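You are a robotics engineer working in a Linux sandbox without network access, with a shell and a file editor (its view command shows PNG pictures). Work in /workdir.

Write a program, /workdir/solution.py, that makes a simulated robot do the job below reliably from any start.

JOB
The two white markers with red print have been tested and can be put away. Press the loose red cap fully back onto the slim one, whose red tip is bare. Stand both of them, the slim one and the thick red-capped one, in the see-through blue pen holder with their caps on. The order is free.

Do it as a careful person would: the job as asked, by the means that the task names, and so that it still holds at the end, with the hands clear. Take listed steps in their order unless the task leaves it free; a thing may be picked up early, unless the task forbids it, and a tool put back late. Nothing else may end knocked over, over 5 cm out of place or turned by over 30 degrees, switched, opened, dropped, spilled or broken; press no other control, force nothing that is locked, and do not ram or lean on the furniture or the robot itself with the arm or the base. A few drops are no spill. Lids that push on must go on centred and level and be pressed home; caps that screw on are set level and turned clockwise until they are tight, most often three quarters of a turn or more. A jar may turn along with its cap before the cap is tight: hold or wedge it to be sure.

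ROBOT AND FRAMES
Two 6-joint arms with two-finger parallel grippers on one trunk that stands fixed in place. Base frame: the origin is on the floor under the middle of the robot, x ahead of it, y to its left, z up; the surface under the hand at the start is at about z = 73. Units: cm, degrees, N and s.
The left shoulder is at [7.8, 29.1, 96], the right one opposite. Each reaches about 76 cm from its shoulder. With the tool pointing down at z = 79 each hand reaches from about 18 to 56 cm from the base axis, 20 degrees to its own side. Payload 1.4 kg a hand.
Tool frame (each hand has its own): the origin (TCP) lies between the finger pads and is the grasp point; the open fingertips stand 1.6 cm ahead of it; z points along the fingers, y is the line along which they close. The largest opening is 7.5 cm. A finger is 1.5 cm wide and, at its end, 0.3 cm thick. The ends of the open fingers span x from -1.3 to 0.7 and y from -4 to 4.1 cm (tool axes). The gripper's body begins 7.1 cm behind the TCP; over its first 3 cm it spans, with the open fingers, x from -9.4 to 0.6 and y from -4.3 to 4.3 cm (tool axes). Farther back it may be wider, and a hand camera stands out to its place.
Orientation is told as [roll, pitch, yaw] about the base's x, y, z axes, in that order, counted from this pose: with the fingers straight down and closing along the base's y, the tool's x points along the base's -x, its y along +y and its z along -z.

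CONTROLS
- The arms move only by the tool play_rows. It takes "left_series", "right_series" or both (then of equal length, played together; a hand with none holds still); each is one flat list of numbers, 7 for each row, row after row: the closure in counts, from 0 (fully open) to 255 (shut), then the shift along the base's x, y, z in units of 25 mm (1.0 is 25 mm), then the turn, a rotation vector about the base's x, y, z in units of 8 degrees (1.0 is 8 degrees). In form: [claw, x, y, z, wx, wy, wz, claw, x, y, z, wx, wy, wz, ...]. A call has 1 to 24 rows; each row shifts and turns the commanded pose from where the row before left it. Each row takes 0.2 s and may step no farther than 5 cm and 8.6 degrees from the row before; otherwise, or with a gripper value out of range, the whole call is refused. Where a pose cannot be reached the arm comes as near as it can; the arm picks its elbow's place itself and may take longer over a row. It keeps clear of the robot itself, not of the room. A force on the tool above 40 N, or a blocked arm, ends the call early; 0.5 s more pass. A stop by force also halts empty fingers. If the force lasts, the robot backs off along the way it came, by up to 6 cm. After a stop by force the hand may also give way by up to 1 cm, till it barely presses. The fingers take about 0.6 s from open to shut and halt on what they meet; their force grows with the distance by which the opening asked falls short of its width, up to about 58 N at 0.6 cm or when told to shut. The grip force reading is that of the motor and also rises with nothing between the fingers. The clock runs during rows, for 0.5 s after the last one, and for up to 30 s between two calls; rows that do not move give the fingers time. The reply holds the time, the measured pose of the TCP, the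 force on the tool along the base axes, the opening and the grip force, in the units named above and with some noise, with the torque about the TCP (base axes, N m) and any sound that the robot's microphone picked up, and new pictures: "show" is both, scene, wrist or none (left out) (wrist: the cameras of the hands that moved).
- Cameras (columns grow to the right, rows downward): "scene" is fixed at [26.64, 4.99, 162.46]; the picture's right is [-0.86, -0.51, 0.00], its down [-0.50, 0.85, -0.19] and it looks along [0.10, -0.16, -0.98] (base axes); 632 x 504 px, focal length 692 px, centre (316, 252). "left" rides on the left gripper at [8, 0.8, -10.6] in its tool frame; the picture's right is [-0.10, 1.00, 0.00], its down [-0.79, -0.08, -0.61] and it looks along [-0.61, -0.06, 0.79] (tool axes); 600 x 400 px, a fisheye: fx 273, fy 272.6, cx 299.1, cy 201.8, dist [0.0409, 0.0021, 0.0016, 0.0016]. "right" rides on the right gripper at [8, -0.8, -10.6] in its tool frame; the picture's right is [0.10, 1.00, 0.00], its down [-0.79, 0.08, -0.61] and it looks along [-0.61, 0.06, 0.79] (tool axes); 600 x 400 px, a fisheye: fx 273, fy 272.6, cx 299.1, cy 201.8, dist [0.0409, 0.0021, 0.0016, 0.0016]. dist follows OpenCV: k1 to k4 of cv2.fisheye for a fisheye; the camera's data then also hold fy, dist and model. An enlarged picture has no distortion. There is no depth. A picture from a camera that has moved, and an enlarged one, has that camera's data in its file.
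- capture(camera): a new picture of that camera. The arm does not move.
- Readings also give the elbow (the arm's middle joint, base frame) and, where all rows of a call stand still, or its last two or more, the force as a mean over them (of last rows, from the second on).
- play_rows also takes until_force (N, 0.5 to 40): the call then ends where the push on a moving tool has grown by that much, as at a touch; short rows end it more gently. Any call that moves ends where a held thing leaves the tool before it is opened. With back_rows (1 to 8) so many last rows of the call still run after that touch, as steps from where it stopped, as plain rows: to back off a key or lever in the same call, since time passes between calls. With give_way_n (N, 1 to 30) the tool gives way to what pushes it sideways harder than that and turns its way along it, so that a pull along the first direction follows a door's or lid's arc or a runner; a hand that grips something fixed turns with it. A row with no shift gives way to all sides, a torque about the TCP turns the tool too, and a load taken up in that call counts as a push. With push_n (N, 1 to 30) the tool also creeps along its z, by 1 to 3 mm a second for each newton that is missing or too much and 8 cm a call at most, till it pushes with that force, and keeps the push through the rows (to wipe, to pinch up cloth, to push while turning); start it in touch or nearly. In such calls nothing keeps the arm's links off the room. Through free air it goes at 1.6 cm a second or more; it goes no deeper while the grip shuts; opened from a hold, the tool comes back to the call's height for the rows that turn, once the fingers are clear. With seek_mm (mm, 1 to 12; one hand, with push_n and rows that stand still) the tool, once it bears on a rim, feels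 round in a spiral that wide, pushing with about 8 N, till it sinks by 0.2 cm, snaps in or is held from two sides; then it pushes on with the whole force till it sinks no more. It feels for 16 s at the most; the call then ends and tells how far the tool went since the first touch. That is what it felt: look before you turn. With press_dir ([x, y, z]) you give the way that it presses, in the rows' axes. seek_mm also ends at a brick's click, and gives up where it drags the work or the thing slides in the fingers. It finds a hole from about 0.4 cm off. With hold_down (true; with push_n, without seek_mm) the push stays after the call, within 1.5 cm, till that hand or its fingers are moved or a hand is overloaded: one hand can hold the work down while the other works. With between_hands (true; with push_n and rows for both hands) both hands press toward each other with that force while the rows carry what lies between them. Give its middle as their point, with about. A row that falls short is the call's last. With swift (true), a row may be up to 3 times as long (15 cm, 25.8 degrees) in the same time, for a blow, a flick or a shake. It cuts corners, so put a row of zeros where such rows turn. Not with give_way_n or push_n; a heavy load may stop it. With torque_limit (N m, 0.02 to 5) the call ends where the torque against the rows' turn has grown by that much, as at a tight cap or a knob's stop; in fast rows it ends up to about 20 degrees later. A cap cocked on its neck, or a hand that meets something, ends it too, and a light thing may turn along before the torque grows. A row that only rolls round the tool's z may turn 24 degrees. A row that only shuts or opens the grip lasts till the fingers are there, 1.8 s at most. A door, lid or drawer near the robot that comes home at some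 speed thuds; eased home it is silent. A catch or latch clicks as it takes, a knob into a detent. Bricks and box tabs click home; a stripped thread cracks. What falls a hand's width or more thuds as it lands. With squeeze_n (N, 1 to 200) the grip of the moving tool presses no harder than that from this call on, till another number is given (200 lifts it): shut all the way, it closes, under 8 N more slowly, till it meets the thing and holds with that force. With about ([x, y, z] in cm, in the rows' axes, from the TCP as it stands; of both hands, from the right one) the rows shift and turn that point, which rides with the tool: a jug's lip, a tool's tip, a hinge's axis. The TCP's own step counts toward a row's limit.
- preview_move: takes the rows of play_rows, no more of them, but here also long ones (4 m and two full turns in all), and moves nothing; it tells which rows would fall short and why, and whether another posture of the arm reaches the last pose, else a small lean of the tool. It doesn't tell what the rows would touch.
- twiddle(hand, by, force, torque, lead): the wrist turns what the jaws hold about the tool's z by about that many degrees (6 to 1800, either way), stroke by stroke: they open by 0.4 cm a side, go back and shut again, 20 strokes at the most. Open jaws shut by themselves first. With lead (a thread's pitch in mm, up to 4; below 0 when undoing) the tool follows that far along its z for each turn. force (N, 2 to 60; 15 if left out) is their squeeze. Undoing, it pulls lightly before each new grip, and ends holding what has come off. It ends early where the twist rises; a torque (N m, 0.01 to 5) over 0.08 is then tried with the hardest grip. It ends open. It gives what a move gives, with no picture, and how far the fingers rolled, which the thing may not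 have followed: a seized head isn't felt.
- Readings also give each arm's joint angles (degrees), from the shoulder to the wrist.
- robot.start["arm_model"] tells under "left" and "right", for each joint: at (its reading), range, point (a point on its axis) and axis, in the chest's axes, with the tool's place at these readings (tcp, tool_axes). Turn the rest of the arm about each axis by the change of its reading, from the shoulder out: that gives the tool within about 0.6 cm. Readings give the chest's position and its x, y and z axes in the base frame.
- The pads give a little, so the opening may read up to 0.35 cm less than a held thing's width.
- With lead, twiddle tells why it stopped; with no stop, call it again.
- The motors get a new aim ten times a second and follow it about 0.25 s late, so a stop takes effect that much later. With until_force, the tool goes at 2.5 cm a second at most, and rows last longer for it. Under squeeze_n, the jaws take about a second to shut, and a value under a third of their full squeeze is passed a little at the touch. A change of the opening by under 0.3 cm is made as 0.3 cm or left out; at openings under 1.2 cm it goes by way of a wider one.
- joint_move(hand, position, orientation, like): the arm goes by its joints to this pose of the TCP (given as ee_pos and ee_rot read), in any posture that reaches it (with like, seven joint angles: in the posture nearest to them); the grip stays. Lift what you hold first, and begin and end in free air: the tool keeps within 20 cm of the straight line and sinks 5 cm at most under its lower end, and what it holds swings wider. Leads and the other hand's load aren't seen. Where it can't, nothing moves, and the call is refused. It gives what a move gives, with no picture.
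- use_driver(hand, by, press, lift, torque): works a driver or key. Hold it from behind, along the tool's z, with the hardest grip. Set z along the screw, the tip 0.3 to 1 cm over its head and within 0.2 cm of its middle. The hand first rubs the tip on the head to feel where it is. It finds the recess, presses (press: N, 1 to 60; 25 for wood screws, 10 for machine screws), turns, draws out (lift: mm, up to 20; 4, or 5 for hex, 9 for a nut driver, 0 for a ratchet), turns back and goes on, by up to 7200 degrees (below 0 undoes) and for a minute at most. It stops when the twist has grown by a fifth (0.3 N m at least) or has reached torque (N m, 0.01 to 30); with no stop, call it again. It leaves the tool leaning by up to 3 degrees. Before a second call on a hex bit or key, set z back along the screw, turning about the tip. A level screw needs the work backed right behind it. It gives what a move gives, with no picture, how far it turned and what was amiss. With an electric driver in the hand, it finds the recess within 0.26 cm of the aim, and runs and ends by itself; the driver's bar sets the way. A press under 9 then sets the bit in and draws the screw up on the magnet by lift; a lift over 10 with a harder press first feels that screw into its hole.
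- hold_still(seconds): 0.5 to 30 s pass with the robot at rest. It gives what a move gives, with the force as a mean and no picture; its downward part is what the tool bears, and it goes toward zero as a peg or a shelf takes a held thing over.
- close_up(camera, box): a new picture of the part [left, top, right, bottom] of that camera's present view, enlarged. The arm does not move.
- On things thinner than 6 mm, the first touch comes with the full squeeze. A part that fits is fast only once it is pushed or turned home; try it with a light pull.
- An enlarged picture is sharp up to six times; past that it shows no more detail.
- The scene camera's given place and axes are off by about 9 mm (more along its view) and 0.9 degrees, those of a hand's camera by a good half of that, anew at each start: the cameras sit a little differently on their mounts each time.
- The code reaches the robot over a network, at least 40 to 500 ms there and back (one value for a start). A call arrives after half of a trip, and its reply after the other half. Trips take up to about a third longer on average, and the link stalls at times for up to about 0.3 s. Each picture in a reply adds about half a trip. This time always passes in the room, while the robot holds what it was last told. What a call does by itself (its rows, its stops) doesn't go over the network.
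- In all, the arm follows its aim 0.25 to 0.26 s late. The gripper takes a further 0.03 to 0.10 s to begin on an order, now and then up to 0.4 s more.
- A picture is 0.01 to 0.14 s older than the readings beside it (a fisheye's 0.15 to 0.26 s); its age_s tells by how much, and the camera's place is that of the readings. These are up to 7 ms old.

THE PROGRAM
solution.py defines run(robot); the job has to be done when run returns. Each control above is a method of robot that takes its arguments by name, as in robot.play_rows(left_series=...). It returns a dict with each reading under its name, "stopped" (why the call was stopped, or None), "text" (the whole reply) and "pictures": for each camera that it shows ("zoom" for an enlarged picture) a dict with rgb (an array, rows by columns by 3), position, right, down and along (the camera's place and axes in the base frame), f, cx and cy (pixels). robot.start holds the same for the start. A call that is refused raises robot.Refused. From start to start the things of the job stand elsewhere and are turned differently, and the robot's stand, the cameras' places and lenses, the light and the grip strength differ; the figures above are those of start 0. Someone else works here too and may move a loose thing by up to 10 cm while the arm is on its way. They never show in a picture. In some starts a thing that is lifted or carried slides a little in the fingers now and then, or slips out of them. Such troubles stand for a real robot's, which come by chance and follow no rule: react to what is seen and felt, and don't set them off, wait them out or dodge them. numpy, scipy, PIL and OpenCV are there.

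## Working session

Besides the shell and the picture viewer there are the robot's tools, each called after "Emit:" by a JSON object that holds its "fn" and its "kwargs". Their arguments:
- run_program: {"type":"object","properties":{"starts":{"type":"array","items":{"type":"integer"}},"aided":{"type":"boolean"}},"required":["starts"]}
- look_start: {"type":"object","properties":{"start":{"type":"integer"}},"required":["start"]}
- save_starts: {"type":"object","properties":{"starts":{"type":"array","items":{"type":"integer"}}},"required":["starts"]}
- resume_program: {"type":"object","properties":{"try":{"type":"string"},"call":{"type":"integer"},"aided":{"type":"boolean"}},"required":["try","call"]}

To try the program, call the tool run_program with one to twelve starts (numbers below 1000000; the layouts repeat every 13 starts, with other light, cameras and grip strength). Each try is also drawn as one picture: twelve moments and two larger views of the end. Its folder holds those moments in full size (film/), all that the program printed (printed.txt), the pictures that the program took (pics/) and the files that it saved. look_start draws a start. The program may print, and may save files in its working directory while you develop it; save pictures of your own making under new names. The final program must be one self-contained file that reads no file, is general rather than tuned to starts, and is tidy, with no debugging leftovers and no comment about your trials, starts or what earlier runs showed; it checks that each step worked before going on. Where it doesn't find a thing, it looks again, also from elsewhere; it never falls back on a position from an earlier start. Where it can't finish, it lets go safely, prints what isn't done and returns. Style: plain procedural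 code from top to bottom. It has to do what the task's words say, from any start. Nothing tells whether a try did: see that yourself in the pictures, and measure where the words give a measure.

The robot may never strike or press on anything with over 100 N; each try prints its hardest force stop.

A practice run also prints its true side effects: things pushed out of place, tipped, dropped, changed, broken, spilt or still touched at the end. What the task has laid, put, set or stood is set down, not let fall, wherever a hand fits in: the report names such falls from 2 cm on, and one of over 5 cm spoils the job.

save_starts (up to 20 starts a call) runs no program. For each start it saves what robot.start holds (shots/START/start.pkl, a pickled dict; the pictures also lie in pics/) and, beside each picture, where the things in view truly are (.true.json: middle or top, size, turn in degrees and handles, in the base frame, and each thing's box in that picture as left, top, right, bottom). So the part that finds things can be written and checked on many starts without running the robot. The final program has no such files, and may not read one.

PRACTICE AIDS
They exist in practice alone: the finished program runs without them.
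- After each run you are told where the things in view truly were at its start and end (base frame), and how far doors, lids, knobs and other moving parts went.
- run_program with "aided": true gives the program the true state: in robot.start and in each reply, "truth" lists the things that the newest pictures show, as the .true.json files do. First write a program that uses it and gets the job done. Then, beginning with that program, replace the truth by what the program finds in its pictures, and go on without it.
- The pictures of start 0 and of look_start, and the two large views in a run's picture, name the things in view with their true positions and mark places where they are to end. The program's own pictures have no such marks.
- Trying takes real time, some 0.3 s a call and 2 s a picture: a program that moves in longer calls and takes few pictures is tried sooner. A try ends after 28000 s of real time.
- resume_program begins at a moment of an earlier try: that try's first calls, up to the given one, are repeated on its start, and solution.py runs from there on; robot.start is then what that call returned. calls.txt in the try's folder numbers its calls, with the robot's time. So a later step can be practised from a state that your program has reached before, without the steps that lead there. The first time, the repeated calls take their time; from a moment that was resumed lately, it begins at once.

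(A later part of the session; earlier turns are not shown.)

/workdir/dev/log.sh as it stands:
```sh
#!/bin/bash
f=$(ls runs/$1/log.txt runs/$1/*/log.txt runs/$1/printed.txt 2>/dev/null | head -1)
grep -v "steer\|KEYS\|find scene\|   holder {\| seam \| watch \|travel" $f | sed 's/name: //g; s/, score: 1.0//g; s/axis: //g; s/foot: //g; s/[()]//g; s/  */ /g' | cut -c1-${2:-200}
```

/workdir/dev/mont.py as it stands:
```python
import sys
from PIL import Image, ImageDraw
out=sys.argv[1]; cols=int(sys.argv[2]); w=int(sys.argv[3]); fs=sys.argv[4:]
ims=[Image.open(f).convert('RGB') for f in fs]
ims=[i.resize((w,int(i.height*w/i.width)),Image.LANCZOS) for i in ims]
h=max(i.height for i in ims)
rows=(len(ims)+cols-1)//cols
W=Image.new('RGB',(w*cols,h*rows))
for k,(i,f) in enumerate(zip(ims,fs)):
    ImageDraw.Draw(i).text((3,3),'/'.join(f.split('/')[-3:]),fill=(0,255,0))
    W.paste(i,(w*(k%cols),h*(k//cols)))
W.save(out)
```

Emit:
{"fn": "run_program", "kwargs": {"starts": [300,301,302,303,304,306,307,308], "aided": true}}

```text
start 300: the program ran to its end; ended at 339 s after 198 calls; force stops 0; side effects: none; picture: runs/022_start300/film.png
truly, at the start (base frame, cm): red ink permanent marker middle [49.8, 10.4, 73.8], turned 179.0 degrees; pen holder top [58.8, -1.6, 73.4], turned 71.0 degrees; red ink slim permanent marker middle [50.0, -6.6, 73.6], turned 180.0 degrees; slim permanent marker cap middle [39.9, 2.0, 75.1], turned 180.0 degrees; permanent marker cap middle [49.7, 5.3, 73.8], turned 179.0 degrees; refillable permanent marker cap middle [51.8, 21.4, 73.8], turned 117.0 degrees; pen holder middle [58.8, -1.6, 78.4], turned 71.0 degrees; black ink refillable permanent marker middle [56.4, 23.7, 73.8], turned 117.0 degrees;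 fineliner middle [63.6, -5.5, 73.5], turned -79.0 degrees; rubber stamp middle [54.0, 37.0, 76.9], turned -160.0 degrees; curled top note middle [68.7, -17.2, 75.9], its own corners [[73.0, -16.7, 79.0], [64.7, -18.8, 79.0], [64.8, -19.6, 73.6], [73.2, -17.5, 73.6]], 36% lying open; sticky note pad middle [68.2, -15.2, 73.3], turned -166.0 degrees; click pen middle [68.0, -16.2, 74.0], turned 104.0 degrees
truly, at the end (base frame, cm): red ink permanent marker middle [61.7, -2.8, 80.0], turned -131.0 degrees; pen holder top [58.8, -1.6, 73.4], turned 71.0 degrees; red ink slim permanent marker middle [40.1, 6.8, 73.6], turned -175.0 degrees; slim permanent marker cap middle [42.2, 16.8, 73.6], turned -30.0 degrees; refillable permanent marker cap middle [51.8, 21.4, 73.8], turned 117.0 degrees; rubber stamp middle [54.0, 37.0, 76.9], turned -160.0 degrees; black ink refillable permanent marker middle [56.4, 23.7, 73.8], turned 117.0 degrees; ink pad middle [55.0, 51.0, 73.8], turned 180.0 degrees
truly, parts that move: click pen button slides from 0 (shut) to 8 (open) mm: -0 at the start, -0 to -0 on the way, -0 at the end
Not done: the cap is not on the slim marker.
Not done: the slim marker does not stand in the holder.

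start 301: the program ran to its end; ended at 257 s after 200 calls; force stops 0; side effects: none; picture: runs/022_start301/film.png
truly, at the start (base frame, cm): red ink permanent marker middle [39.8, 10.4, 73.8], turned 179.0 degrees; pen holder top [48.6, -3.0, 73.4], turned 45.0 degrees; red ink slim permanent marker middle [40.0, -6.6, 73.6], turned 180.0 degrees; slim permanent marker cap middle [29.9, 2.0, 75.1], turned 180.0 degrees; permanent marker cap middle [39.7, 5.3, 73.8], turned 179.0 degrees; refillable permanent marker cap middle [41.8, 21.4, 73.8], turned 117.0 degrees; pen holder middle [48.6, -3.0, 78.4], turned 45.0 degrees; black ink refillable permanent marker middle [46.4, 23.7, 73.8], turned 117.0 degrees; fineliner middle [51.1, -8.6, 73.5], turned -106.0 degrees; rubber stamp middle [44.0, 37.0, 76.9], turned -160.0 degrees; curled top note middle [58.7, -17.2, 75.9], its own corners [[63.0, -16.7, 79.0], [54.7, -18.8, 79.0], [54.8, -19.6, 73.6], [63.2, -17.5, 73.6]], 36% lying open; fineliner cap middle [56.2, -10.0, 73.6], turned -106.0 degrees; slim permanent marker cap middle [60.9, 9.3, 73.7], turned 28.0 degrees; click pen middle [58.0, -16.2, 74.0], turned 104.0 degrees; sticky note pad middle [58.2, -15.2, 73.3], turned -166.0 degrees; slim whiteboard marker cap middle [64.3, 13.5, 73.7], turned 20.0 degrees
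truly, at the end (base frame, cm): red ink permanent marker middle [50.7, -1.7, 80.0], turned -115.0 degrees; pen holder top [48.6, -3.0, 73.4], turned 45.0 degrees; red ink slim permanent marker middle [33.5, -3.3, 73.6], turned 180.0 degrees; rubber stamp middle [44.0, 37.0, 76.9], turned -160.0 degrees; refillable permanent marker cap middle [41.8, 21.4, 73.8], turned 117.0 degrees; slim permanent marker cap middle [38.8, 12.4, 73.6], turned -33.0 degrees; black ink refillable permanent marker middle [46.4, 23.7, 73.8], turned 117.0 degrees; ink pad middle [45.0, 51.0, 73.8], turned 180.0 degrees; permanent marker cap middle [50.7, -1.8, 85.2], turned -115.0 degrees; fineliner middle [51.1, -8.6, 73.5], turned -106.0 degrees; pen holder middle [48.6, -3.0, 78.4], turned 45.0 degrees; curled top note middle [58.7, -17.2, 75.9], its own corners [[63.0, -16.7, 79.0], [54.7, -18.8, 79.0], [54.8, -19.6, 73.6], [63.2, -17.5, 73.6]], 36% lying open; click pen middle [58.0, -16.2, 74.0], turned 104.0 degrees; block of packing slips middle [59.0, 42.5, 73.5], turned -172.0 degrees; sticky note pad middle [58.2, -15.2, 73.3], turned -166.0 degrees; fineliner cap middle [56.2, -10.0, 73.6], turned -106.0 degrees
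truly, parts that move: click pen button slides from 0 (shut) to 8 (open) mm: -0 at the start, -0 to -0 on the way, -0 at the end
Not done: the cap is not on the slim marker.
Not done: the slim marker does not stand in the holder.

start 302: the program ran to its end; ended at 316 s after 218 calls; force stops 0; side effects: none; picture: runs/022_start302/film.png
truly, at the start (base frame, cm): red ink permanent marker middle [39.8, 5.4, 73.8], turned 179.0 degrees; pen holder top [50.2, -4.5, 73.4], turned 12.0 degrees; red ink slim permanent marker middle [40.0, -11.6, 73.6], turned 180.0 degrees; slim permanent marker cap middle [29.9, -3.0, 75.1], turned 180.0 degrees; refillable permanent marker cap middle [41.8, 16.4, 73.8], turned 117.0 degrees; permanent marker cap middle [39.7, 0.3, 73.8], turned 179.0 degrees; black ink refillable permanent marker middle [46.4, 18.7, 73.8], turned 117.0 degrees; pen holder middle [50.2, -4.5, 78.4], turned 12.0 degrees; fineliner middle [49.3, -10.6, 73.5], turned -139.0 degrees; rubber stamp middle [44.0, 32.0, 76.9], turned -160.0 degrees; fineliner cap middle [52.8, -14.5, 73.6], turned -139.0 degrees; curled top note middle [58.7, -22.2, 75.9], its own corners [[63.0, -21.7, 79.0], [54.7, -23.8, 79.0], [54.8, -24.6, 73.6], [63.2, -22.5, 73.6]], 36% lying open; click pen middle [58.0, -21.2, 74.0], turned 104.0 degrees; sticky note pad middle [58.2, -20.2, 73.3], turned -166.0 degrees; slim permanent marker cap middle [60.9, 4.3, 73.7], turned 28.0 degrees; slim whiteboard marker cap middle [64.3, 8.5, 73.7], turned 20.0 degrees
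truly, at the end (base frame, cm): red ink permanent marker middle [50.2, -2.1, 80.0], turned -124.0 degrees; pen holder top [50.2, -4.5, 73.4], turned 12.0 degrees; red ink slim permanent marker middle [32.8, -2.3, 73.6], turned -179.0 degrees; slim permanent marker cap middle [34.3, 16.9, 73.7], turned -28.0 degrees; rubber stamp middle [44.0, 32.0, 76.9], turned -160.0 degrees; refillable permanent marker cap middle [41.8, 16.4, 73.8], turned 117.0 degrees; black ink refillable permanent marker middle [46.4, 18.7, 73.8], turned 117.0 degrees; ink pad middle [45.0, 46.0, 73.8], turned 180.0 degrees; fineliner middle [49.3, -10.6, 73.5], turned -139.0 degrees; fineliner cap middle [52.8, -14.5, 73.6], turned -139.0 degrees; permanent marker cap middle [50.2, -2.2, 85.2], turned -124.0 degrees; curled top note middle [58.7, -22.2, 75.9], its own corners [[63.0, -21.7, 79.0], [54.7, -23.8, 79.0], [54.8, -24.6, 73.6], [63.2, -22.5, 73.6]], 36% lying open; pen holder middle [50.2, -4.5, 78.4], turned 12.0 degrees; click pen middle [58.0, -21.2, 74.0], turned 104.0 degrees; block of packing slips middle [59.0, 37.5, 73.5], turned -172.0 degrees; sticky note pad middle [58.2, -20.2, 73.3], turned -166.0 degrees
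Not done: the cap is not on the slim marker.
Not done: the slim marker does not stand in the holder.

start 303: the program ran to its end; ended at 289 s after 206 calls; force stops 0; side effects: none; picture: runs/022_start303/film.png
truly, at the start (base frame, cm): red ink permanent marker middle [49.8, 0.4, 73.8], turned 179.0 degrees; pen holder top [59.8, -9.7, 73.4], turned 158.0 degrees; red ink slim permanent marker middle [50.0, -16.6, 73.6], turned 180.0 degrees; slim permanent marker cap middle [39.9, -8.0, 75.1], turned 180.0 degrees; refillable permanent marker cap middle [51.8, 11.4, 73.8], turned 117.0 degrees; permanent marker cap middle [49.7, -4.7, 73.8], turned 179.0 degrees; black ink refillable permanent marker middle [56.4, 13.7, 73.8], turned 117.0 degrees; rubber stamp middle [54.0, 27.0, 76.9], turned -160.0 degrees; pen holder middle [59.8, -9.7, 78.4], turned 158.0 degrees; fineliner cap middle [63.2, 0.0, 73.6], turned 7.0 degrees; fineliner middle [64.0, -5.2, 73.5], turned 7.0 degrees; slim permanent marker cap middle [70.9, -0.7, 73.7], turned 28.0 degrees
truly, at the end (base frame, cm): red ink permanent marker middle [61.6, -7.5, 80.0], turned -8.0 degrees; pen holder top [59.8, -9.7, 73.4], turned 158.0 degrees; red ink slim permanent marker middle [37.4, 2.6, 73.6], turned 175.0 degrees; slim permanent marker cap middle [39.0, 22.5, 73.6], turned 149.0 degrees; rubber stamp middle [54.0, 27.0, 76.9], turned -160.0 degrees; refillable permanent marker cap middle [51.8, 11.4, 73.8], turned 117.0 degrees; ink pad middle [55.0, 41.0, 73.8], turned 180.0 degrees; black ink refillable permanent marker middle [56.4, 13.7, 73.8], turned 117.0 degrees; permanent marker cap middle [61.7, -7.6, 85.2], turned -8.0 degrees; pen holder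 middle [59.8, -9.7, 78.4], turned 158.0 degrees; marker refill pot middle [55.0, 56.0, 76.5], turned -120.0 degrees
truly, parts that move: click pen button slides from 0 (shut) to 8 (open) mm: -0 at the start, -0 to -0 on the way, -0 at the end
Not done: the cap is not on the slim marker.
Not done: the slim marker does not stand in the holder.

start 304: the program ran to its end; ended at 397 s after 292 calls; force stops 0; side effects: marker red/cap is still touched; marker red/cap was dropped, not set down; picture: runs/022_start304/film.png
truly, at the start (base frame, cm): red ink permanent marker middle [49.8, 0.4, 73.8], turned 179.0 degrees; pen holder top [60.0, -8.1, 73.4], turned 87.0 degrees; red ink slim permanent marker middle [50.0, -16.6, 73.6], turned 180.0 degrees; slim permanent marker cap middle [39.9, -8.0, 75.1], turned 180.0 degrees; refillable permanent marker cap middle [51.8, 11.4, 73.8], turned 117.0 degrees; permanent marker cap middle [49.7, -4.7, 73.8], turned 179.0 degrees; pen holder middle [60.0, -8.1, 78.4], turned 87.0 degrees; black ink refillable permanent marker middle [56.4, 13.7, 73.8], turned 117.0 degrees; rubber stamp middle [54.0, 27.0, 76.9], turned -160.0 degrees; curled top note middle [68.7, -27.2, 75.9], its own corners [[73.0, -26.7, 79.0], [64.6, -28.8, 79.0], [64.8, -29.6, 73.6], [73.2, -27.5, 73.6]], 36% lying open; fineliner middle [65.6, -10.6, 73.5], turned -64.0 degrees; sticky note pad middle [68.2, -25.2, 73.3], turned -166.0 degrees; click pen middle [68.0, -26.2, 74.0], turned 104.0 degrees; fineliner cap middle [70.3, -8.2, 73.6], turned -64.0 degrees
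truly, at the end (base frame, cm): red ink permanent marker middle [60.8, -5.9, 80.0], turned 16.0 degrees; pen holder top [60.0, -8.1, 73.4], turned 87.0 degrees; red ink slim permanent marker middle [33.0, -11.5, 73.6], turned -180.0 degrees; rubber stamp middle [54.0, 27.0, 76.9], turned -160.0 degrees; refillable permanent marker cap middle [51.8, 11.4, 73.8], turned 117.0 degrees; ink pad middle [55.0, 41.0, 73.8], turned 180.0 degrees; black ink refillable permanent marker middle [56.4, 13.7, 73.8], turned 117.0 degrees; permanent marker cap middle [60.9, -5.9, 85.2], turned 16.0 degrees; marker refill pot middle [55.0, 56.0, 76.5], turned -120.0 degrees
truly, parts that move: click pen button slides from 0 (shut) to 8 (open) mm: -0 at the start, -0 to -0 on the way, -0 at the end
Not done: the cap is not on the slim marker.
Not done: the slim marker does not stand in the holder.

start 306: the program ran to its end; ended at 325 s after 219 calls; force stops 0; side effects: none; picture: runs/022_start306/film.png
truly, at the start (base frame, cm): red ink permanent marker middle [44.8, 10.4, 73.8], turned 180.0 degrees; pen holder top [56.1, -1.5, 73.4], turned 82.0 degrees; red ink slim permanent marker middle [45.0, -6.5, 73.6], turned 180.0 degrees; slim permanent marker cap middle [34.9, 2.0, 75.1], turned 180.0 degrees; permanent marker cap middle [44.7, 5.3, 73.8], turned 180.0 degrees; refillable permanent marker cap middle [46.8, 21.4, 73.8], turned 117.0 degrees; pen holder middle [56.1, -1.5, 78.4], turned 82.0 degrees; black ink refillable permanent marker middle [51.4, 23.7, 73.8], turned 117.0 degrees; fineliner middle [61.5, -4.4, 73.5], turned -68.0 degrees; rubber stamp middle [49.0, 37.0, 76.9], turned -160.0 degrees; curled top note middle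 [63.7, -17.2, 75.9], its own corners [[68.0, -16.7, 79.0], [59.7, -18.8, 79.0], [59.9, -19.5, 73.6], [68.2, -17.5, 73.6]], 36% lying open; sticky note pad middle [63.2, -15.2, 73.3], turned -166.0 degrees; click pen middle [63.0, -16.2, 74.0], turned 104.0 degrees; slim permanent marker cap middle [65.9, 9.3, 73.7], turned 28.0 degrees; black ink slim permanent marker middle [68.3, 4.8, 73.7], turned 28.0 degrees; slim whiteboard marker cap middle [69.3, 13.6, 73.7], turned 20.0 degrees
truly, at the end (base frame, cm): red ink permanent marker middle [56.3, -4.0, 80.0], turned -129.0 degrees; pen holder top [56.1, -1.5, 73.4], turned 83.0 degrees; red ink slim permanent marker middle [33.5, 5.1, 73.6], turned 177.0 degrees; slim permanent marker cap middle [33.9, 15.7, 73.6], turned -27.0 degrees; refillable permanent marker cap middle [46.8, 21.4, 73.8], turned 117.0 degrees; rubber stamp middle [49.0, 37.0, 76.9], turned -160.0 degrees; black ink refillable permanent marker middle [51.4, 23.7, 73.8], turned 117.0 degrees; ink pad middle [50.0, 51.0, 73.8], turned -180.0 degrees; permanent marker cap middle [56.2, -4.0, 85.2], turned -129.0 degrees; curled top note middle [63.7, -17.2, 75.9], its own corners [[68.0, -16.7, 79.0], [59.7, -18.8, 79.0], [59.9, -19.5, 73.6], [68.2, -17.5, 73.6]], 36% lying open
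truly, parts that move: click pen button slides from 0 (shut) to 8 (open) mm: -0 at the start, -0 to -0 on the way, -0 at the end
Not done: the cap is not on the slim marker.
Not done: the slim marker does not stand in the holder.

start 307: the program ran to its end; ended at 316 s after 211 calls; force stops 0; side effects: none; picture: runs/022_start307/film.png
truly, at the start (base frame, cm): red ink permanent marker middle [44.8, 0.4, 73.8], turned 179.0 degrees; pen holder top [53.9, -10.3, 73.4], turned -23.0 degrees; red ink slim permanent marker middle [45.0, -16.6, 73.6], turned 180.0 degrees; slim permanent marker cap middle [34.9, -8.0, 75.1], turned 180.0 degrees; refillable permanent marker cap middle [46.8, 11.4, 73.8], turned 117.0 degrees; permanent marker cap middle [44.7, -4.7, 73.8], turned 179.0 degrees; black ink refillable permanent marker middle [51.4, 13.7, 73.8], turned 117.0 degrees; rubber stamp middle [49.0, 27.0, 76.9], turned -160.0 degrees; fineliner cap middle [50.3, -20.0, 73.6], turned -174.0 degrees; pen holder middle [53.9, -10.3, 78.4], turned -23.0 degrees; fineliner middle [49.7, -14.8, 73.5], turned -174.0 degrees; slim permanent marker cap middle [65.9, -0.7, 73.7], turned 28.0 degrees; curled top note middle [63.7, -27.2, 75.9], its own corners [[68.0, -26.7, 79.0], [59.6, -28.8, 79.0], [59.8, -29.6, 73.6], [68.2, -27.5, 73.6]], 36% lying open; click pen middle [63.0, -26.2, 74.0], turned 104.0 degrees; sticky note pad middle [63.2, -25.2, 73.3], turned -166.0 degrees; slim whiteboard marker cap middle [69.3, 3.5, 73.7], turned 20.0 degrees
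truly, at the end (base frame, cm): red ink permanent marker middle [55.6, -8.1, 80.0], turned -14.0 degrees; pen holder top [53.9, -10.3, 73.4], turned -23.0 degrees; red ink slim permanent marker middle [28.6, 2.0, 73.6], turned 177.0 degrees; slim permanent marker cap middle [38.0, 19.6, 73.7], turned 149.0 degrees; rubber stamp middle [49.0, 27.0, 76.9], turned -160.0 degrees; fineliner cap middle [50.3, -20.0, 73.6], turned -174.0 degrees; ink pad middle [50.0, 41.0, 73.8], turned 180.0 degrees; refillable permanent marker cap middle [46.8, 11.4, 73.8], turned 117.0 degrees; fineliner middle [49.7, -14.8, 73.5], turned -174.0 degrees; black ink refillable permanent marker middle [51.4, 13.7, 73.8], turned 117.0 degrees; permanent marker cap middle [55.6, -8.1, 85.2], turned -14.0 degrees; pen holder middle [53.9, -10.3, 78.4], turned -23.0 degrees; marker refill pot middle [50.0, 56.0, 76.5], turned -120.0 degrees; curled top note middle [63.7, -27.2, 75.9], its own corners [[68.0, -26.7, 79.0], [59.6, -28.8, 79.0], [59.8, -29.6, 73.6], [68.2, -27.5, 73.6]], 36% lying open; click pen middle [63.0, -26.2, 74.0], turned 104.0 degrees; sticky note pad middle [63.2, -25.2, 73.3], turned -166.0 degrees
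truly, parts that move: click pen button slides from 0 (shut) to 8 (open) mm: -0 at the start, -0 to -0 on the way, -0 at the end
Not done: the cap is not on the slim marker.
Not done: the slim marker does not stand in the holder.

start 308: the program ran to its end; ended at 160 s after 129 calls; force stops 0; side effects: none; picture: runs/022_start308/film.png
truly, at the start (base frame, cm): red ink permanent marker middle [44.8, 5.4, 73.8], turned 179.0 degrees; pen holder top [56.0, -3.9, 73.4], turned 9.0 degrees; red ink slim permanent marker middle [45.0, -11.6, 73.6], turned 180.0 degrees; slim permanent marker cap middle [34.9, -3.0, 75.1], turned 180.0 degrees; refillable permanent marker cap middle [46.8, 16.4, 73.8], turned 117.0 degrees; permanent marker cap middle [44.7, 0.3, 73.8], turned 179.0 degrees; black ink refillable permanent marker middle [51.4, 18.7, 73.8], turned 117.0 degrees; rubber stamp middle [49.0, 32.0, 76.9], turned -160.0 degrees; pen holder middle [56.0, -3.9, 78.4], turned 9.0 degrees; fineliner middle [54.8, -9.9, 73.5], turned -142.0 degrees; fineliner cap middle [58.1, -14.0, 73.6], turned -141.0 degrees; slim permanent marker cap middle [65.9, 4.3, 73.7], turned 28.0 degrees; curled top note middle [63.7, -22.2, 75.9], its own corners [[68.0, -21.7, 79.0], [59.7, -23.8, 79.0], [59.8, -24.6, 73.6], [68.2, -22.5, 73.6]], 36% lying open; sticky note pad middle [63.2, -20.2, 73.3], turned -166.0 degrees; click pen middle [63.0, -21.2, 74.0], turned 104.0 degrees; slim whiteboard marker cap middle [69.3, 8.5, 73.7], turned 20.0 degrees
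truly, at the end (base frame, cm): red ink permanent marker middle [56.7, -1.6, 80.0], turned -129.0 degrees; pen holder top [56.0, -3.9, 73.4], turned 9.0 degrees; red ink slim permanent marker middle [45.0, -11.6, 73.6], turned 180.0 degrees; rubber stamp middle [49.0, 32.0, 76.9], turned -160.0 degrees; refillable permanent marker cap middle [46.8, 16.4, 73.8], turned 117.0 degrees; black ink refillable permanent marker middle [51.4, 18.7, 73.8], turned 117.0 degrees; slim permanent marker cap middle [34.6, -2.9, 73.6], turned -144.0 degrees; ink pad middle [50.0, 46.0, 73.8], turned 180.0 degrees; fineliner middle [54.8, -9.9, 73.5], turned -142.0 degrees; fineliner cap middle [58.1, -14.0, 73.6], turned -141.0 degrees; permanent marker cap middle [56.7, -1.7, 85.2], turned -129.0 degrees; curled top note middle [63.7, -22.2, 75.9], its own corners [[68.0, -21.7, 79.0], [59.7, -23.8, 79.0], [59.8, -24.6, 73.6], [68.2, -22.5, 73.6]], 36% lying open; pen holder middle [56.0, -3.9, 78.4], turned 9.0 degrees; marker refill pot middle [50.0, 61.0, 76.5], turned -120.0 degrees; block of packing slips middle [64.0, 37.5, 73.5], turned -172.0 degrees; click pen middle [63.0, -21.2, 74.0], turned 104.0 degrees
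Not done: the cap is not on the slim marker.
Not done: the slim marker does not stand in the holder.
```

```bash
cd /workdir && for s in 300 308; do echo "=== $s"; dev/log.sh 022_start$s 190 | awk '/FAULT cap_lift/{p=1} p' | head -70; done
```

```text
=== 300
[104|64] FAULT cap_lift
[111|68] DROPPED left
[111|68] FAILED cap_marker 
[114|73] widths [1.36, 1.21]
[114|73] SURVEY [59.47 -1.73 83.9 ] [bare mid [50.64 -6.71 73.65] axis [-0.01 -1. 0. ] score 0.96, cap mid [40.59 1.08 73.66] axis [-0.41 0.91 0. ] score 0.98]
[114|73] TRUTH thick [61.7, -2.8, 80.0] y-131 t0; slim [50.0, -6.6, 73.6] y180 t90; cap [39.9, 1.1, 73.6] y-156 t90
[114|73] take cap 0.03, left, {cap, [-3.12, 0. , 2.03], [ 0.94, 0. , -0.34]}, [0.91, 0.41, 0. ]
[122|75] pick cap mid [39.68 0.33 73.89] axis [-0.41 0.91 -0. ] score 0.99 at [40.19 2.34 82.22]
[125|77] pick cap mid [39.62 0.31 73.99] axis [-0.41 0.91 -0.01] score 0.93 at [38.97 1.76 77.55]
[135|84] touch 0.11
[137|85] gap 1.29
[139|87] grip left {cap, [-3.12, 0. , 2.03], [ 0.94, 0. , -0.34]} -> {cap, [-3.15, -0.3 , 2.03], [ 0.94, 0.01, -0.34], score: 0.52} gap 1.29
[143|88] take bare 1.35, right, {bare, [-7.35, 0. , 3.57], [ 0.94, 0. , -0.34]}, [-0.99, 0.01, -0.16]
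[147|90] pick bare mid [50.42 -6.78 73.08] axis [-0.08 -1. 0.03] score 0.93 at [50.85 -8.56 82.22]
[150|92] pick bare mid [50.7 -6.83 73.07] axis [-0.08 -1. 0.03] score 0.77 at [49.98 -8.45 76.98]
[161|99] touch 0.79
[162|100] gap 1.11
[164|102] grip right {bare, [-7.35, 0. , 3.57], [ 0.94, 0. , -0.34]} -> {bare, [-6.61, -0.93, 3.69], [ 0.93, 0. , -0.37], score: 0.60} gap 1.11
[164|102] capping 0.49, [39., 0., 73.], [0.9 , 0.44, 0. ], [-0.91, 0.42, 0. ]
[173|105] grip right {bare, [-6.61, -0.93, 3.69], [ 0.93, 0. , -0.37], score: 0.60} -> {bare, [-6.8 , -0.88, 3.72], [ 0.93, 0. , -0.37], score: 0.56} gap 1.11
[189|116] stand -0.03
[193|118] grip left {cap, [-3.15, -0.3 , 2.03], [ 0.94, 0.01, -0.34], score: 0.52} -> {cap, [-0.28, -0.2 , 1.13], [ 0.94, 0.01, -0.34], score: 0.62} gap 1.29
[193|119] nib for left bare mid [39.96 2.6 79.02] axis [ 0.05 -0.01 1. ] score 0.38 for right bare mid [39.11 0.09 79.36] axis [ 0.01 -0.01 1. ] score 0.56
[197|120] TRUTH slim [39.1, 0.5, 79.4] y52 t8; cap [40.1, 1.5, 91.3] y-68 t1
[201|121] FAILED cap_marker 
[206|124] SURVEY [59.47 -1.73 83.9 ] []
[206|124] TRUTH thick [61.7, -2.8, 80.0] y-131 t0; slim [32.2, -23.3, 86.9] y98 t83; cap [31.8, 23.6, 86.7] y-101 t79; holder [58.8, -1.6, 78.4] y71 t0
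[206|124] capping 1.02, [33., 6., 73.], [0.9 , 0.44, 0. ], [-0.98, 0.17, 0. ]
[212|126] grip right {bare, [-6.8 , -0.88, 3.72], [ 0.93, 0. , -0.37], score: 0.56} -> {bare, [-6.75, -0.92, 3.73], [ 0.93, -0. , -0.36], score: 0.55} gap 1.11
[229|138] stand -0.23
[233|140] grip left {cap, [-0.28, -0.2 , 1.13], [ 0.94, 0.01, -0.34], score: 0.62} -> {cap, [ 0.06, -0.2 , 1.02], [ 0.94, 0.01, -0.34], score: 0.66} gap 1.26
[233|141] nib for left bare mid [34.98 5. 79.57] axis [-0.12 -0.01 0.99] score 0.45 for right bare mid [33.27 6.18 79.12] axis [-0.01 -0.02 1. ] score 0.56
[237|143] sight right bare mid [33.29 6.17 79.04] axis [-0.01 -0.02 1. ] score 0.67 cap mid [35.25 6.47 89.74] axis [0.05 0.03 1. ] score 0.47
[237|144] sight left bare mid [35.34 4.94 79.74] axis [-0.28 0.02 0.96] score 0.17 cap mid [34.08 5.06 90.32] axis [-0.02 0.01 1. ] score 0.68
[242|145] TRUTH slim [33.1, 6.5, 79.4] y53 t8; cap [34.3, 5.4, 87.3] y-54 t1
[245|146] FAILED cap_marker 
[250|149] SURVEY [59.47 -1.73 83.9 ] []
[250|149] TRUTH thick [61.7, -2.8, 80.0] y-131 t0; slim [32.4, -23.2, 86.8] y98 t83; cap [32.0, 23.9, 86.7] y-100 t79; holder [58.8, -1.6, 78.4] y71 t0
[250|149] capping 1.22, [39., 4., 73.], [0.9 , 0.44, 0. ], [-0.97, 0.26, 0. ]
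[257|151] grip right {bare, [-6.75, -0.92, 3.73], [ 0.93, -0. , -0.36], score: 0.55} -> {bare, [-6.91, -0.92, 3.82], [ 0.93, 0. , -0.36], score: 0.55} gap 1.11
[274|163] stand -0.21
[278|165] grip left {cap, [ 0.06, -0.2 , 1.02], [ 0.94, 0.01, -0.34], score: 0.66} -> {cap, [-0.15, -0.2 , 1.09], [ 0.94, 0.01, -0.34], score: 0.65} gap 1.26
[278|166] nib for left bare mid [39.32 4.44 79.14] axis [ 0.01 -0.01 1. ] score 0.18 for right bare mid [39.15 4.1 79.11] axis [ 0. -0.01 1. ] score 0.56
[283|167] TRUTH slim [39.1, 4.4, 79.4] y53 t8; cap [39.4, 5.3, 87.9] y-61 t1
[287|168] FAILED cap_marker 
[287|168] put down 6.14
[299|176] set down 0.1
[307|180] put down 5.06
[325|189] set down 0.12
[334|197] widths [1.36, 1.18]
[334|198] SURVEY [59.48 -1.73 83.9 ] [bare mid [40.73 6.81 73.65] axis [ 0.08 -1. 0. ] score 0.97, cap mid [42.88 16.85 73.66] axis [-0.48 -0.88 0. ] score 0.94]
[334|198] TRUTH thick [61.7, -2.8, 80.0] y-131 t0; slim [40.1, 6.8, 73.6] y-175 t90; cap [42.2, 16.8, 73.6] y-30 t90
[334|198] FAILED look_for_strays [thick],
[334|198] TRUTH thick [61.7, -2.8, 80.0] y-131 t0; slim [40.1, 6.8, 73.6] y-175 t90; cap [42.2, 16.8, 73.6] y-30 t90
=== 308
[84|68] FAULT cap_lift
[90|72] DROPPED left
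[90|72] FAILED cap_marker 
[93|77] SURVEY [56.49 -3.86 83.9 ] [bare mid [ 45.71 -11.4 73.65] axis [-0.01 -1. 0. ] score 0.95, cap mid [34.93 -1.25 75.15] axis [0. 0. 1.] score 0.86]
[93|77] TRUTH thick [56.7, -1.6, 80.0] y-129 t0; slim [45.0, -11.6, 73.6] y180 t90; cap [34.8, -2.4, 73.6] y-141 t90; holder [56.0, -3.9, 78.4] y9 t0
[93|77] take cap 0.07, left, {cap, [0.75, 0. , 3.6 ], [-0.37, 0. , -0.93]}, [0.87, 0.5 , 0. ]
[97|79] pick cap mid [33.49 -0.75 75.57] axis [0.21 0.08 0.97] score 0.91 at [34.42 -0.14 83.89]
[99|81] pick cap mid [34.02 -0.92 74.87] axis [0.22 0.28 0.93] score 0.84 at [33.58 -0.32 79.79]
[111|89] gap 0.0
[114|91] FAILED cap_marker 
[117|96] SURVEY [56.49 -3.86 83.9 ] [bare mid [ 45.71 -11.4 73.65] axis [-0.01 -1. 0. ] score 0.95, cap mid [34.9 -1.22 75.15] axis [0. 0. 1.] score 0.87]
[117|96] TRUTH thick [56.7, -1.6, 80.0] y-129 t0; slim [45.0, -11.6, 73.6] y180 t90; cap [34.8, -2.4, 73.6] y-141 t90; holder [56.0, -3.9, 78.4] y9 t0
[117|96] take cap 0.10, left, {cap, [0.75, 0. , 3.6 ], [-0.37, 0. , -0.93]}, [0.64, 0.77, 0. ]
[121|98] pick cap mid [33.51 -1.3 75.44] axis [ 0.04 -0.02 1. ] score 0.91 at [34.27 -0.33 84.17]
[123|100] pick cap mid [33.69 -1.45 74.52] axis [-0.13 0.02 0.99] score 0.79 at [33.28 -1.1 79.88]
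[133|106] gap 0.0
[135|108] FAILED cap_marker 
[139|113] SURVEY [56.49 -3.86 83.9 ] [bare mid [ 45.71 -11.4 73.65] axis [-0.01 -1. 0. ] score 0.95, cap mid [34.9 -1.23 75.15] axis [0. 0. 1.] score 0.87]
[139|113] TRUTH thick [56.7, -1.6, 80.0] y-129 t0; slim [45.0, -11.6, 73.6] y180 t90; cap [34.8, -2.4, 73.6] y-141 t90; holder [56.0, -3.9, 78.4] y9 t0
[139|113] take cap 0.06, left, {cap, [0.75, 0. , 3.6 ], [-0.37, 0. , -0.93]}, [0.94, 0.34, 0. ]
[143|115] pick cap mid [33.7 -0.9 75.45] axis [0.27 0.14 0.95] score 0.87 at [34.59 -0.2 84. ]
[145|117] pick cap mid [34.19 -0.96 74.81] axis [0.42 0.37 0.83] score 0.84 at [33.77 0.04 79.7 ]
[152|121] gap 0.0
[155|123] FAILED cap_marker 
[158|128] widths [1.33, 1.16]
[158|129] SURVEY [56.49 -3.86 83.9 ] [bare mid [ 45.71 -11.4 73.65] axis [-0.01 -1. 0. ] score 0.95, cap mid [35.5 -2.76 73.66] axis [-0.59 0.81 0. ] score 0.94]
[158|129] TRUTH thick [56.7, -1.6, 80.0] y-129 t0; slim [45.0, -11.6, 73.6] y180 t90; cap [34.6, -2.9, 73.6] y-144 t90; holder [56.0, -3.9, 78.4] y9 t0
[158|129] FAILED look_for_strays [thick],
[158|129] TRUTH thick [56.7, -1.6, 80.0] y-129 t0; slim [45.0, -11.6, 73.6] y180 t90; cap [34.6, -2.9, 73.6] y-144 t90; holder [56.0, -3.9, 78.4] y9 t0
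```

```bash
cd /workdir && ls runs/022_start300/fit_* | sed -n 18,60p | xargs -n1 basename | tr '\n' ' '; for s in 301 302 303 304 306 307; do echo "=== $s"; dev/log.sh 022_start$s 170 | awk '/FAULT cap_lift/{p=1} p' | grep "grip\|FAIL\|nib\|sight\|FAULT\|widths\|STOP\|TEXT" | head -12; done
```

```text
fit_018_thick.jpg fit_019_holder.jpg fit_020_bare.jpg fit_021_cap.jpg fit_022_cap.jpg fit_023_cap.jpg fit_024_holder.jpg fit_025_bare.jpg fit_026_cap.jpg fit_027_cap.jpg fit_028_cap.jpg fit_029_cap.jpg fit_030_bare.jpg fit_031_bare.jpg fit_032_bare.jpg fit_033_bare.jpg fit_034_cap.jpg fit_035_bare.jpg fit_036_holder.jpg fit_037_bare.jpg fit_038_cap.jpg fit_039_bare.jpg fit_040_bare.jpg fit_041_cap.jpg fit_042_bare.jpg fit_043_cap.jpg fit_044_holder.jpg fit_045_bare.jpg fit_046_cap.jpg fit_047_bare.jpg fit_048_holder.jpg fit_049_bare.jpg fit_050_cap.jpg fit_051_thick.jpg === 301
[82|69] FAULT cap_lift
[88|73] FAILED cap_marker 
[91|78] widths [1.35, 1.21]
[108|92] grip left {cap, [-3.12, 0. , 2.03], [ 0.94, 0. , -0.34]} -> {cap, [-2.76, -0.53, 1.9 ], [ 0.94, -0.01, -0.34], score: 0.47} gap 1.26
[128|108] grip right {bare, [-7.35, 0. , 3.57], [ 0.94, 0. , -0.34]} -> {bare, [-6.86, -0.61, 3.43], [ 0.94, 0. , -0.34], score: 0.61} gap 1.14
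[136|111] grip right {bare, [-6.86, -0.61, 3.43], [ 0.94, 0. , -0.34], score: 0.61} -> {bare, [-6.92, -0.69, 3.46], [ 0.94, -0.01, -0.33], score: 0.57} gap 1.14
[149|123] grip left {cap, [-2.76, -0.53, 1.9 ], [ 0.94, -0.01, -0.34], score: 0.47} -> {cap, [-0.99, -0.62, 1.31], [ 0.94, -0.01, -0.34], score: 0.48} gap 1.25
[149|124] nib for left bare mid [27.95 -5.58 80.06] axis [-0.05 0.03 1. ] score 0.39 for right bare mid [27.02 -3.89 79.86] axis [ 0.02 -0.02 1. ] score 0.58
[156|126] FAILED cap_marker 
[165|131] grip right {bare, [-6.92, -0.69, 3.46], [ 0.94, -0.01, -0.33], score: 0.57} -> {bare, [-6.92, -0.71, 3.45], [ 0.94, -0.01, -0.33], score: 0.61} gap 1.14
[179|143] grip left {cap, [-0.99, -0.62, 1.31], [ 0.94, -0.01, -0.34], score: 0.48} -> {cap, [-0.18, -0.57, 1.08], [ 0.94, -0.01, -0.34], score: 0.50} gap 1.25
[179|144] nib for left bare mid [31.88 -1.12 79.32] axis [ 0.03 -0. 1. ] score 0.71 for right bare mid [31.03 -1.85 79.77] axis [ 0.01 -0.01 1. ] score 0.61
=== 302
[91|65] FAULT cap_lift
[97|69] FAILED cap_marker 
[100|74] widths [1.2, 1.33]
[121|88] grip left {cap, [-3.12, 0. , 2.03], [ 0.94, 0. , -0.34]} -> {cap, [-3.56, 0.11, 2.2 ], [ 0.94, 0. , -0.34], score: 0.71} gap 1.48
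[143|103] grip right {bare, [-7.35, 0. , 3.57], [ 0.94, 0. , -0.34]} -> {bare, [-7.21, -0.44, 3.42], [ 0.94, 0.01, -0.33], score: 0.73} gap 1.12
[151|106] grip right {bare, [-7.21, -0.44, 3.42], [ 0.94, 0.01, -0.33], score: 0.73} -> {bare, [-7.45, -0.58, 3.58], [ 0.94, 0.01, -0.33], score: 0.54} gap 1.12
[169|119] grip left {cap, [-3.56, 0.11, 2.2 ], [ 0.94, 0. , -0.34], score: 0.71} -> {cap, [-1.81, -0.08, 1.61], [ 0.94, 0. , -0.34], score: 0.51} gap 1.36
[169|120] nib for left bare mid [31.79 -6.16 79.59] axis [-0.13 0.07 0.99] score 0.57 for right bare mid [31.01 -5.95 79.67] axis [ 0.01 -0.02 1. ] score 0.54
[172|122] sight right bare mid [31.04 -5.9 79.72] axis [ 0.01 -0.02 1. ] score 0.77 cap mid [31.48 -5.24 89.51] axis [0.07 0.01 1. ] score 0.85
[172|123] sight left bare mid [31.21 -6.01 79.62] axis [-0.06 0.03 1. ] score 0.32 cap mid [30.79 -5.4 90.78] axis [ 0.03 -0. 1. ] score 0.49
[178|127] sight right bare mid [31.03 -5.89 79.72] axis [ 0.01 -0.02 1. ] score 0.77 cap mid [31.2 -6.23 88.98] axis [ 0. -0.02 1. ] score 0.79
[178|128] sight left bare mid [31.22 -6.08 79.65] axis [-0.07 0.04 1. ] score 0.32 cap mid [30.21 -6.06 89.6 ] axis [-0.09 0.04 1. ] score 0.54
=== 303
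[92|68] FAULT cap_lift
[98|72] FAILED cap_marker 
[102|77] widths [1.33, 1.2]
[122|92] grip right {cap, [-1.71, 0. , 1.51], [ 0.94, 0. , -0.34]} -> {cap, [0.58, 0.29, 0.77], [ 0.94, -0. , -0.34], score: 0.64} gap 1.41
[140|103] FAILED cap_marker 
[143|108] widths [1.34, 1.17]
[163|122] grip left {cap, [-2.95, 0. , 2.41], [ 0.88, 0. , -0.47]} -> {cap, [-2.12, 0.39, 1.96], [ 0.88, -0.02, -0.47], score: 0.39} gap 1.41
[183|137] grip right {bare, [-7.35, 0. , 3.57], [ 0.94, 0. , -0.34]} -> {bare, [-7.06, 0.66, 3.5 ], [ 0.94, -0.03, -0.34], score: 0.50} gap 1.14
[191|140] grip right {bare, [-7.06, 0.66, 3.5 ], [ 0.94, -0.03, -0.34], score: 0.50} -> {bare, [-7.24, 0.63, 3.63], [ 0.94, -0.03, -0.35], score: 0.50} gap 1.14
[206|152] grip left {cap, [-2.12, 0.39, 1.96], [ 0.88, -0.02, -0.47], score: 0.39} -> {cap, [0.71, 0.27, 0.62], [ 0.88, -0.02, -0.47], score: 0.62} gap 1.41
[206|153] nib for left bare mid [40.38 -6.83 80.71] axis [-0.09 0.02 1. ] score 0.38 for right bare mid [39.13 -3.89 80.13] axis [ 0. -0.02 1. ] score 0.51
[213|155] FAILED cap_marker 
=== 304
[100|68] FAULT cap_lift
[106|72] FAILED cap_marker 
[110|77] widths [1.36, 1.21]
[130|89] grip left {cap, [1.15, 0. , 0.61], [-0.97, 0. , 0.26]} -> {cap, [1.02, 0.1 , 0.64], [-0.97, 0. , 0.26], score: 0.48} gap 1.29
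[149|101] FAILED cap_marker 
[171|116] grip left {cap, [0.75, 0. , 3.6 ], [-0.37, 0. , -0.93]} -> {cap, [0.5 , 0.09, 3.02], [-0.37, 0. , -0.93], score: 0.70} gap 1.19
[198|134] grip right {bare, [-7.35, 0. , 3.57], [ 0.94, 0. , -0.34]} -> {bare, [-6.45, 0.2 , 3.66], [ 0.93, -0.01, -0.37], score: 0.56} gap 1.12
[206|137] grip right {bare, [-6.45, 0.2 , 3.66], [ 0.93, -0.01, -0.37], score: 0.56} -> {bare, [-6.75, -0.03, 4.03], [ 0.94, 0.01, -0.35], score: 0.54} gap 1.12
[225|150] grip left {cap, [0.5 , 0.09, 3.02], [-0.37, 0. , -0.93], score: 0.70} -> {cap, [0.52, 0.01, 3.05], [-0.37, 0. , -0.93], score: 0.83} gap 1.09
[225|151] nib for left bare mid [30.76 6.76 79.79] axis [0.06 0.12 0.99] score 0.88 for right bare mid [28.93 7.97 80.02] axis [ 0.02 -0.01 1. ] score 0.54
[228|153] sight right bare mid [28.95 8.02 79.96] axis [ 0.02 -0.02 1. ] score 0.79 cap mid [29.5 4.87 92.4 ] axis [-0.21 -0.09 0.97] score 0.59
[228|154] sight left bare mid [30.84 6.93 79.59] axis [0.06 0.13 0.99] score 0.93 cap mid [31.04 7.75 90.4 ] axis [-0. 0.02 1. ] score 0.76
=== 306
[122|81] FAULT cap_lift
[128|85] FAILED cap_marker 
[131|90] widths [1.35, 1.19]
[152|104] grip left {cap, [-3.12, 0. , 2.03], [ 0.94, 0. , -0.34]} -> {cap, [-2.89, 0.44, 1.6 ], [ 0.95, 0. , -0.32], score: 0.60} gap 1.27
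[173|118] grip right {bare, [-7.35, 0. , 3.57], [ 0.94, 0. , -0.34]} -> {bare, [-7.37, 0.06, 3.52], [ 0.94, -0. , -0.33], score: 0.66} gap 1.15
[182|121] grip right {bare, [-7.37, 0.06, 3.52], [ 0.94, -0. , -0.33], score: 0.66} -> {bare, [-7.64, -0.06, 3.63], [ 0.95, -0.01, -0.33], score: 0.60} gap 1.15
[198|133] grip left {cap, [-2.89, 0.44, 1.6 ], [ 0.95, 0. , -0.32], score: 0.60} -> {cap, [-1.49, 0.33, 1.03], [ 0.95, 0. , -0.32], score: 0.72} gap 1.27
[198|134] nib for left bare mid [35.4 2.26 80.17] axis [-0.07 0.14 0.99] score 0.75 for right bare mid [35.12 2.09 80.07] axis [-0. -0.02 1. ] score 0.60
[201|136] sight right bare mid [35.1 2.11 80.06] axis [-0. -0.02 1. ] score 0.75 cap mid [35.68 2.03 90.68] axis [0.01 0. 1. ] score 0.75
[201|137] sight left bare mid [35.46 2.56 80.01] axis [-0.1 0.16 0.98] score 0.41 cap mid [34.92 3.4 90.74] axis [-0.02 0. 1. ] score 0.73
[207|141] sight right bare mid [35.09 2.14 80.06] axis [-0. -0.02 1. ] score 0.79 cap mid [35.22 1.8 89.63] axis [-0.03 -0.03 1. ] score 0.76
[207|142] sight left bare mid [34.95 2.59 79.99] axis [-0.07 0.15 0.99] score 0.54 cap mid [34.25 3.86 89.58] axis [-0.09 0.18 0.98] score 0.70
=== 307
[96|66] FAULT cap_lift
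[103|70] FAILED cap_marker 
[107|75] widths [1.2, 1.34]
[129|90] grip right {cap, [-3.09, 0. , 1. ], [ 1., 0., -0.]} -> {cap, [-3.55, -0.34, 1.11], [ 1. , 0.03, -0. ], score: 0.70} gap 1.4
[151|103] FAILED cap_marker 
[154|108] widths [1.35, 1.21]
[179|124] grip left {cap, [-3.12, 0. , 2.03], [ 0.94, 0. , -0.34]} -> {cap, [0.4 , 0.46, 0.89], [ 0.94, 0.01, -0.34], score: 0.77} gap 1.4
[203|140] grip right {bare, [-7.35, 0. , 3.57], [ 0.94, 0. , -0.34]} -> {bare, [-7.33, -0.14, 3.49], [ 0.94, -0. , -0.33], score: 0.69} gap 1.12
[212|143] grip right {bare, [-7.33, -0.14, 3.49], [ 0.94, -0. , -0.33], score: 0.69} -> {bare, [-7.5 , -0.24, 3.64], [ 0.94, 0. , -0.33], score: 0.60} gap 1.12
[227|155] grip left {cap, [0.4 , 0.46, 0.89], [ 0.94, 0.01, -0.34], score: 0.77} -> {cap, [-0.56, 0.38, 1.19], [ 0.94, 0.01, -0.34], score: 0.70} gap 1.4
[227|156] nib for left bare mid [26.21 -7.38 80.2 ] axis [ 0.06 -0.05 1. ] score 0.35 for right bare mid [27.1 -7.82 80.07] axis [ 0.02 -0.02 1. ] score 0.60
[234|158] FAILED cap_marker 
```

```bash
cd /workdir && R=runs/022_start300; python3 dev/mont.py /tmp/m.png 3 520 $R/fit_028_cap.jpg $R/fit_029_cap.jpg $R/fit_034_cap.jpg $R/fit_035_bare.jpg $R/fit_041_cap.jpg $R/fit_042_bare.jpg $R/fit_043_cap.jpg runs/022_start308/fit_026_cap.jpg runs/022_start308/fit_027_cap.jpg
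```

```text
(no output)
```

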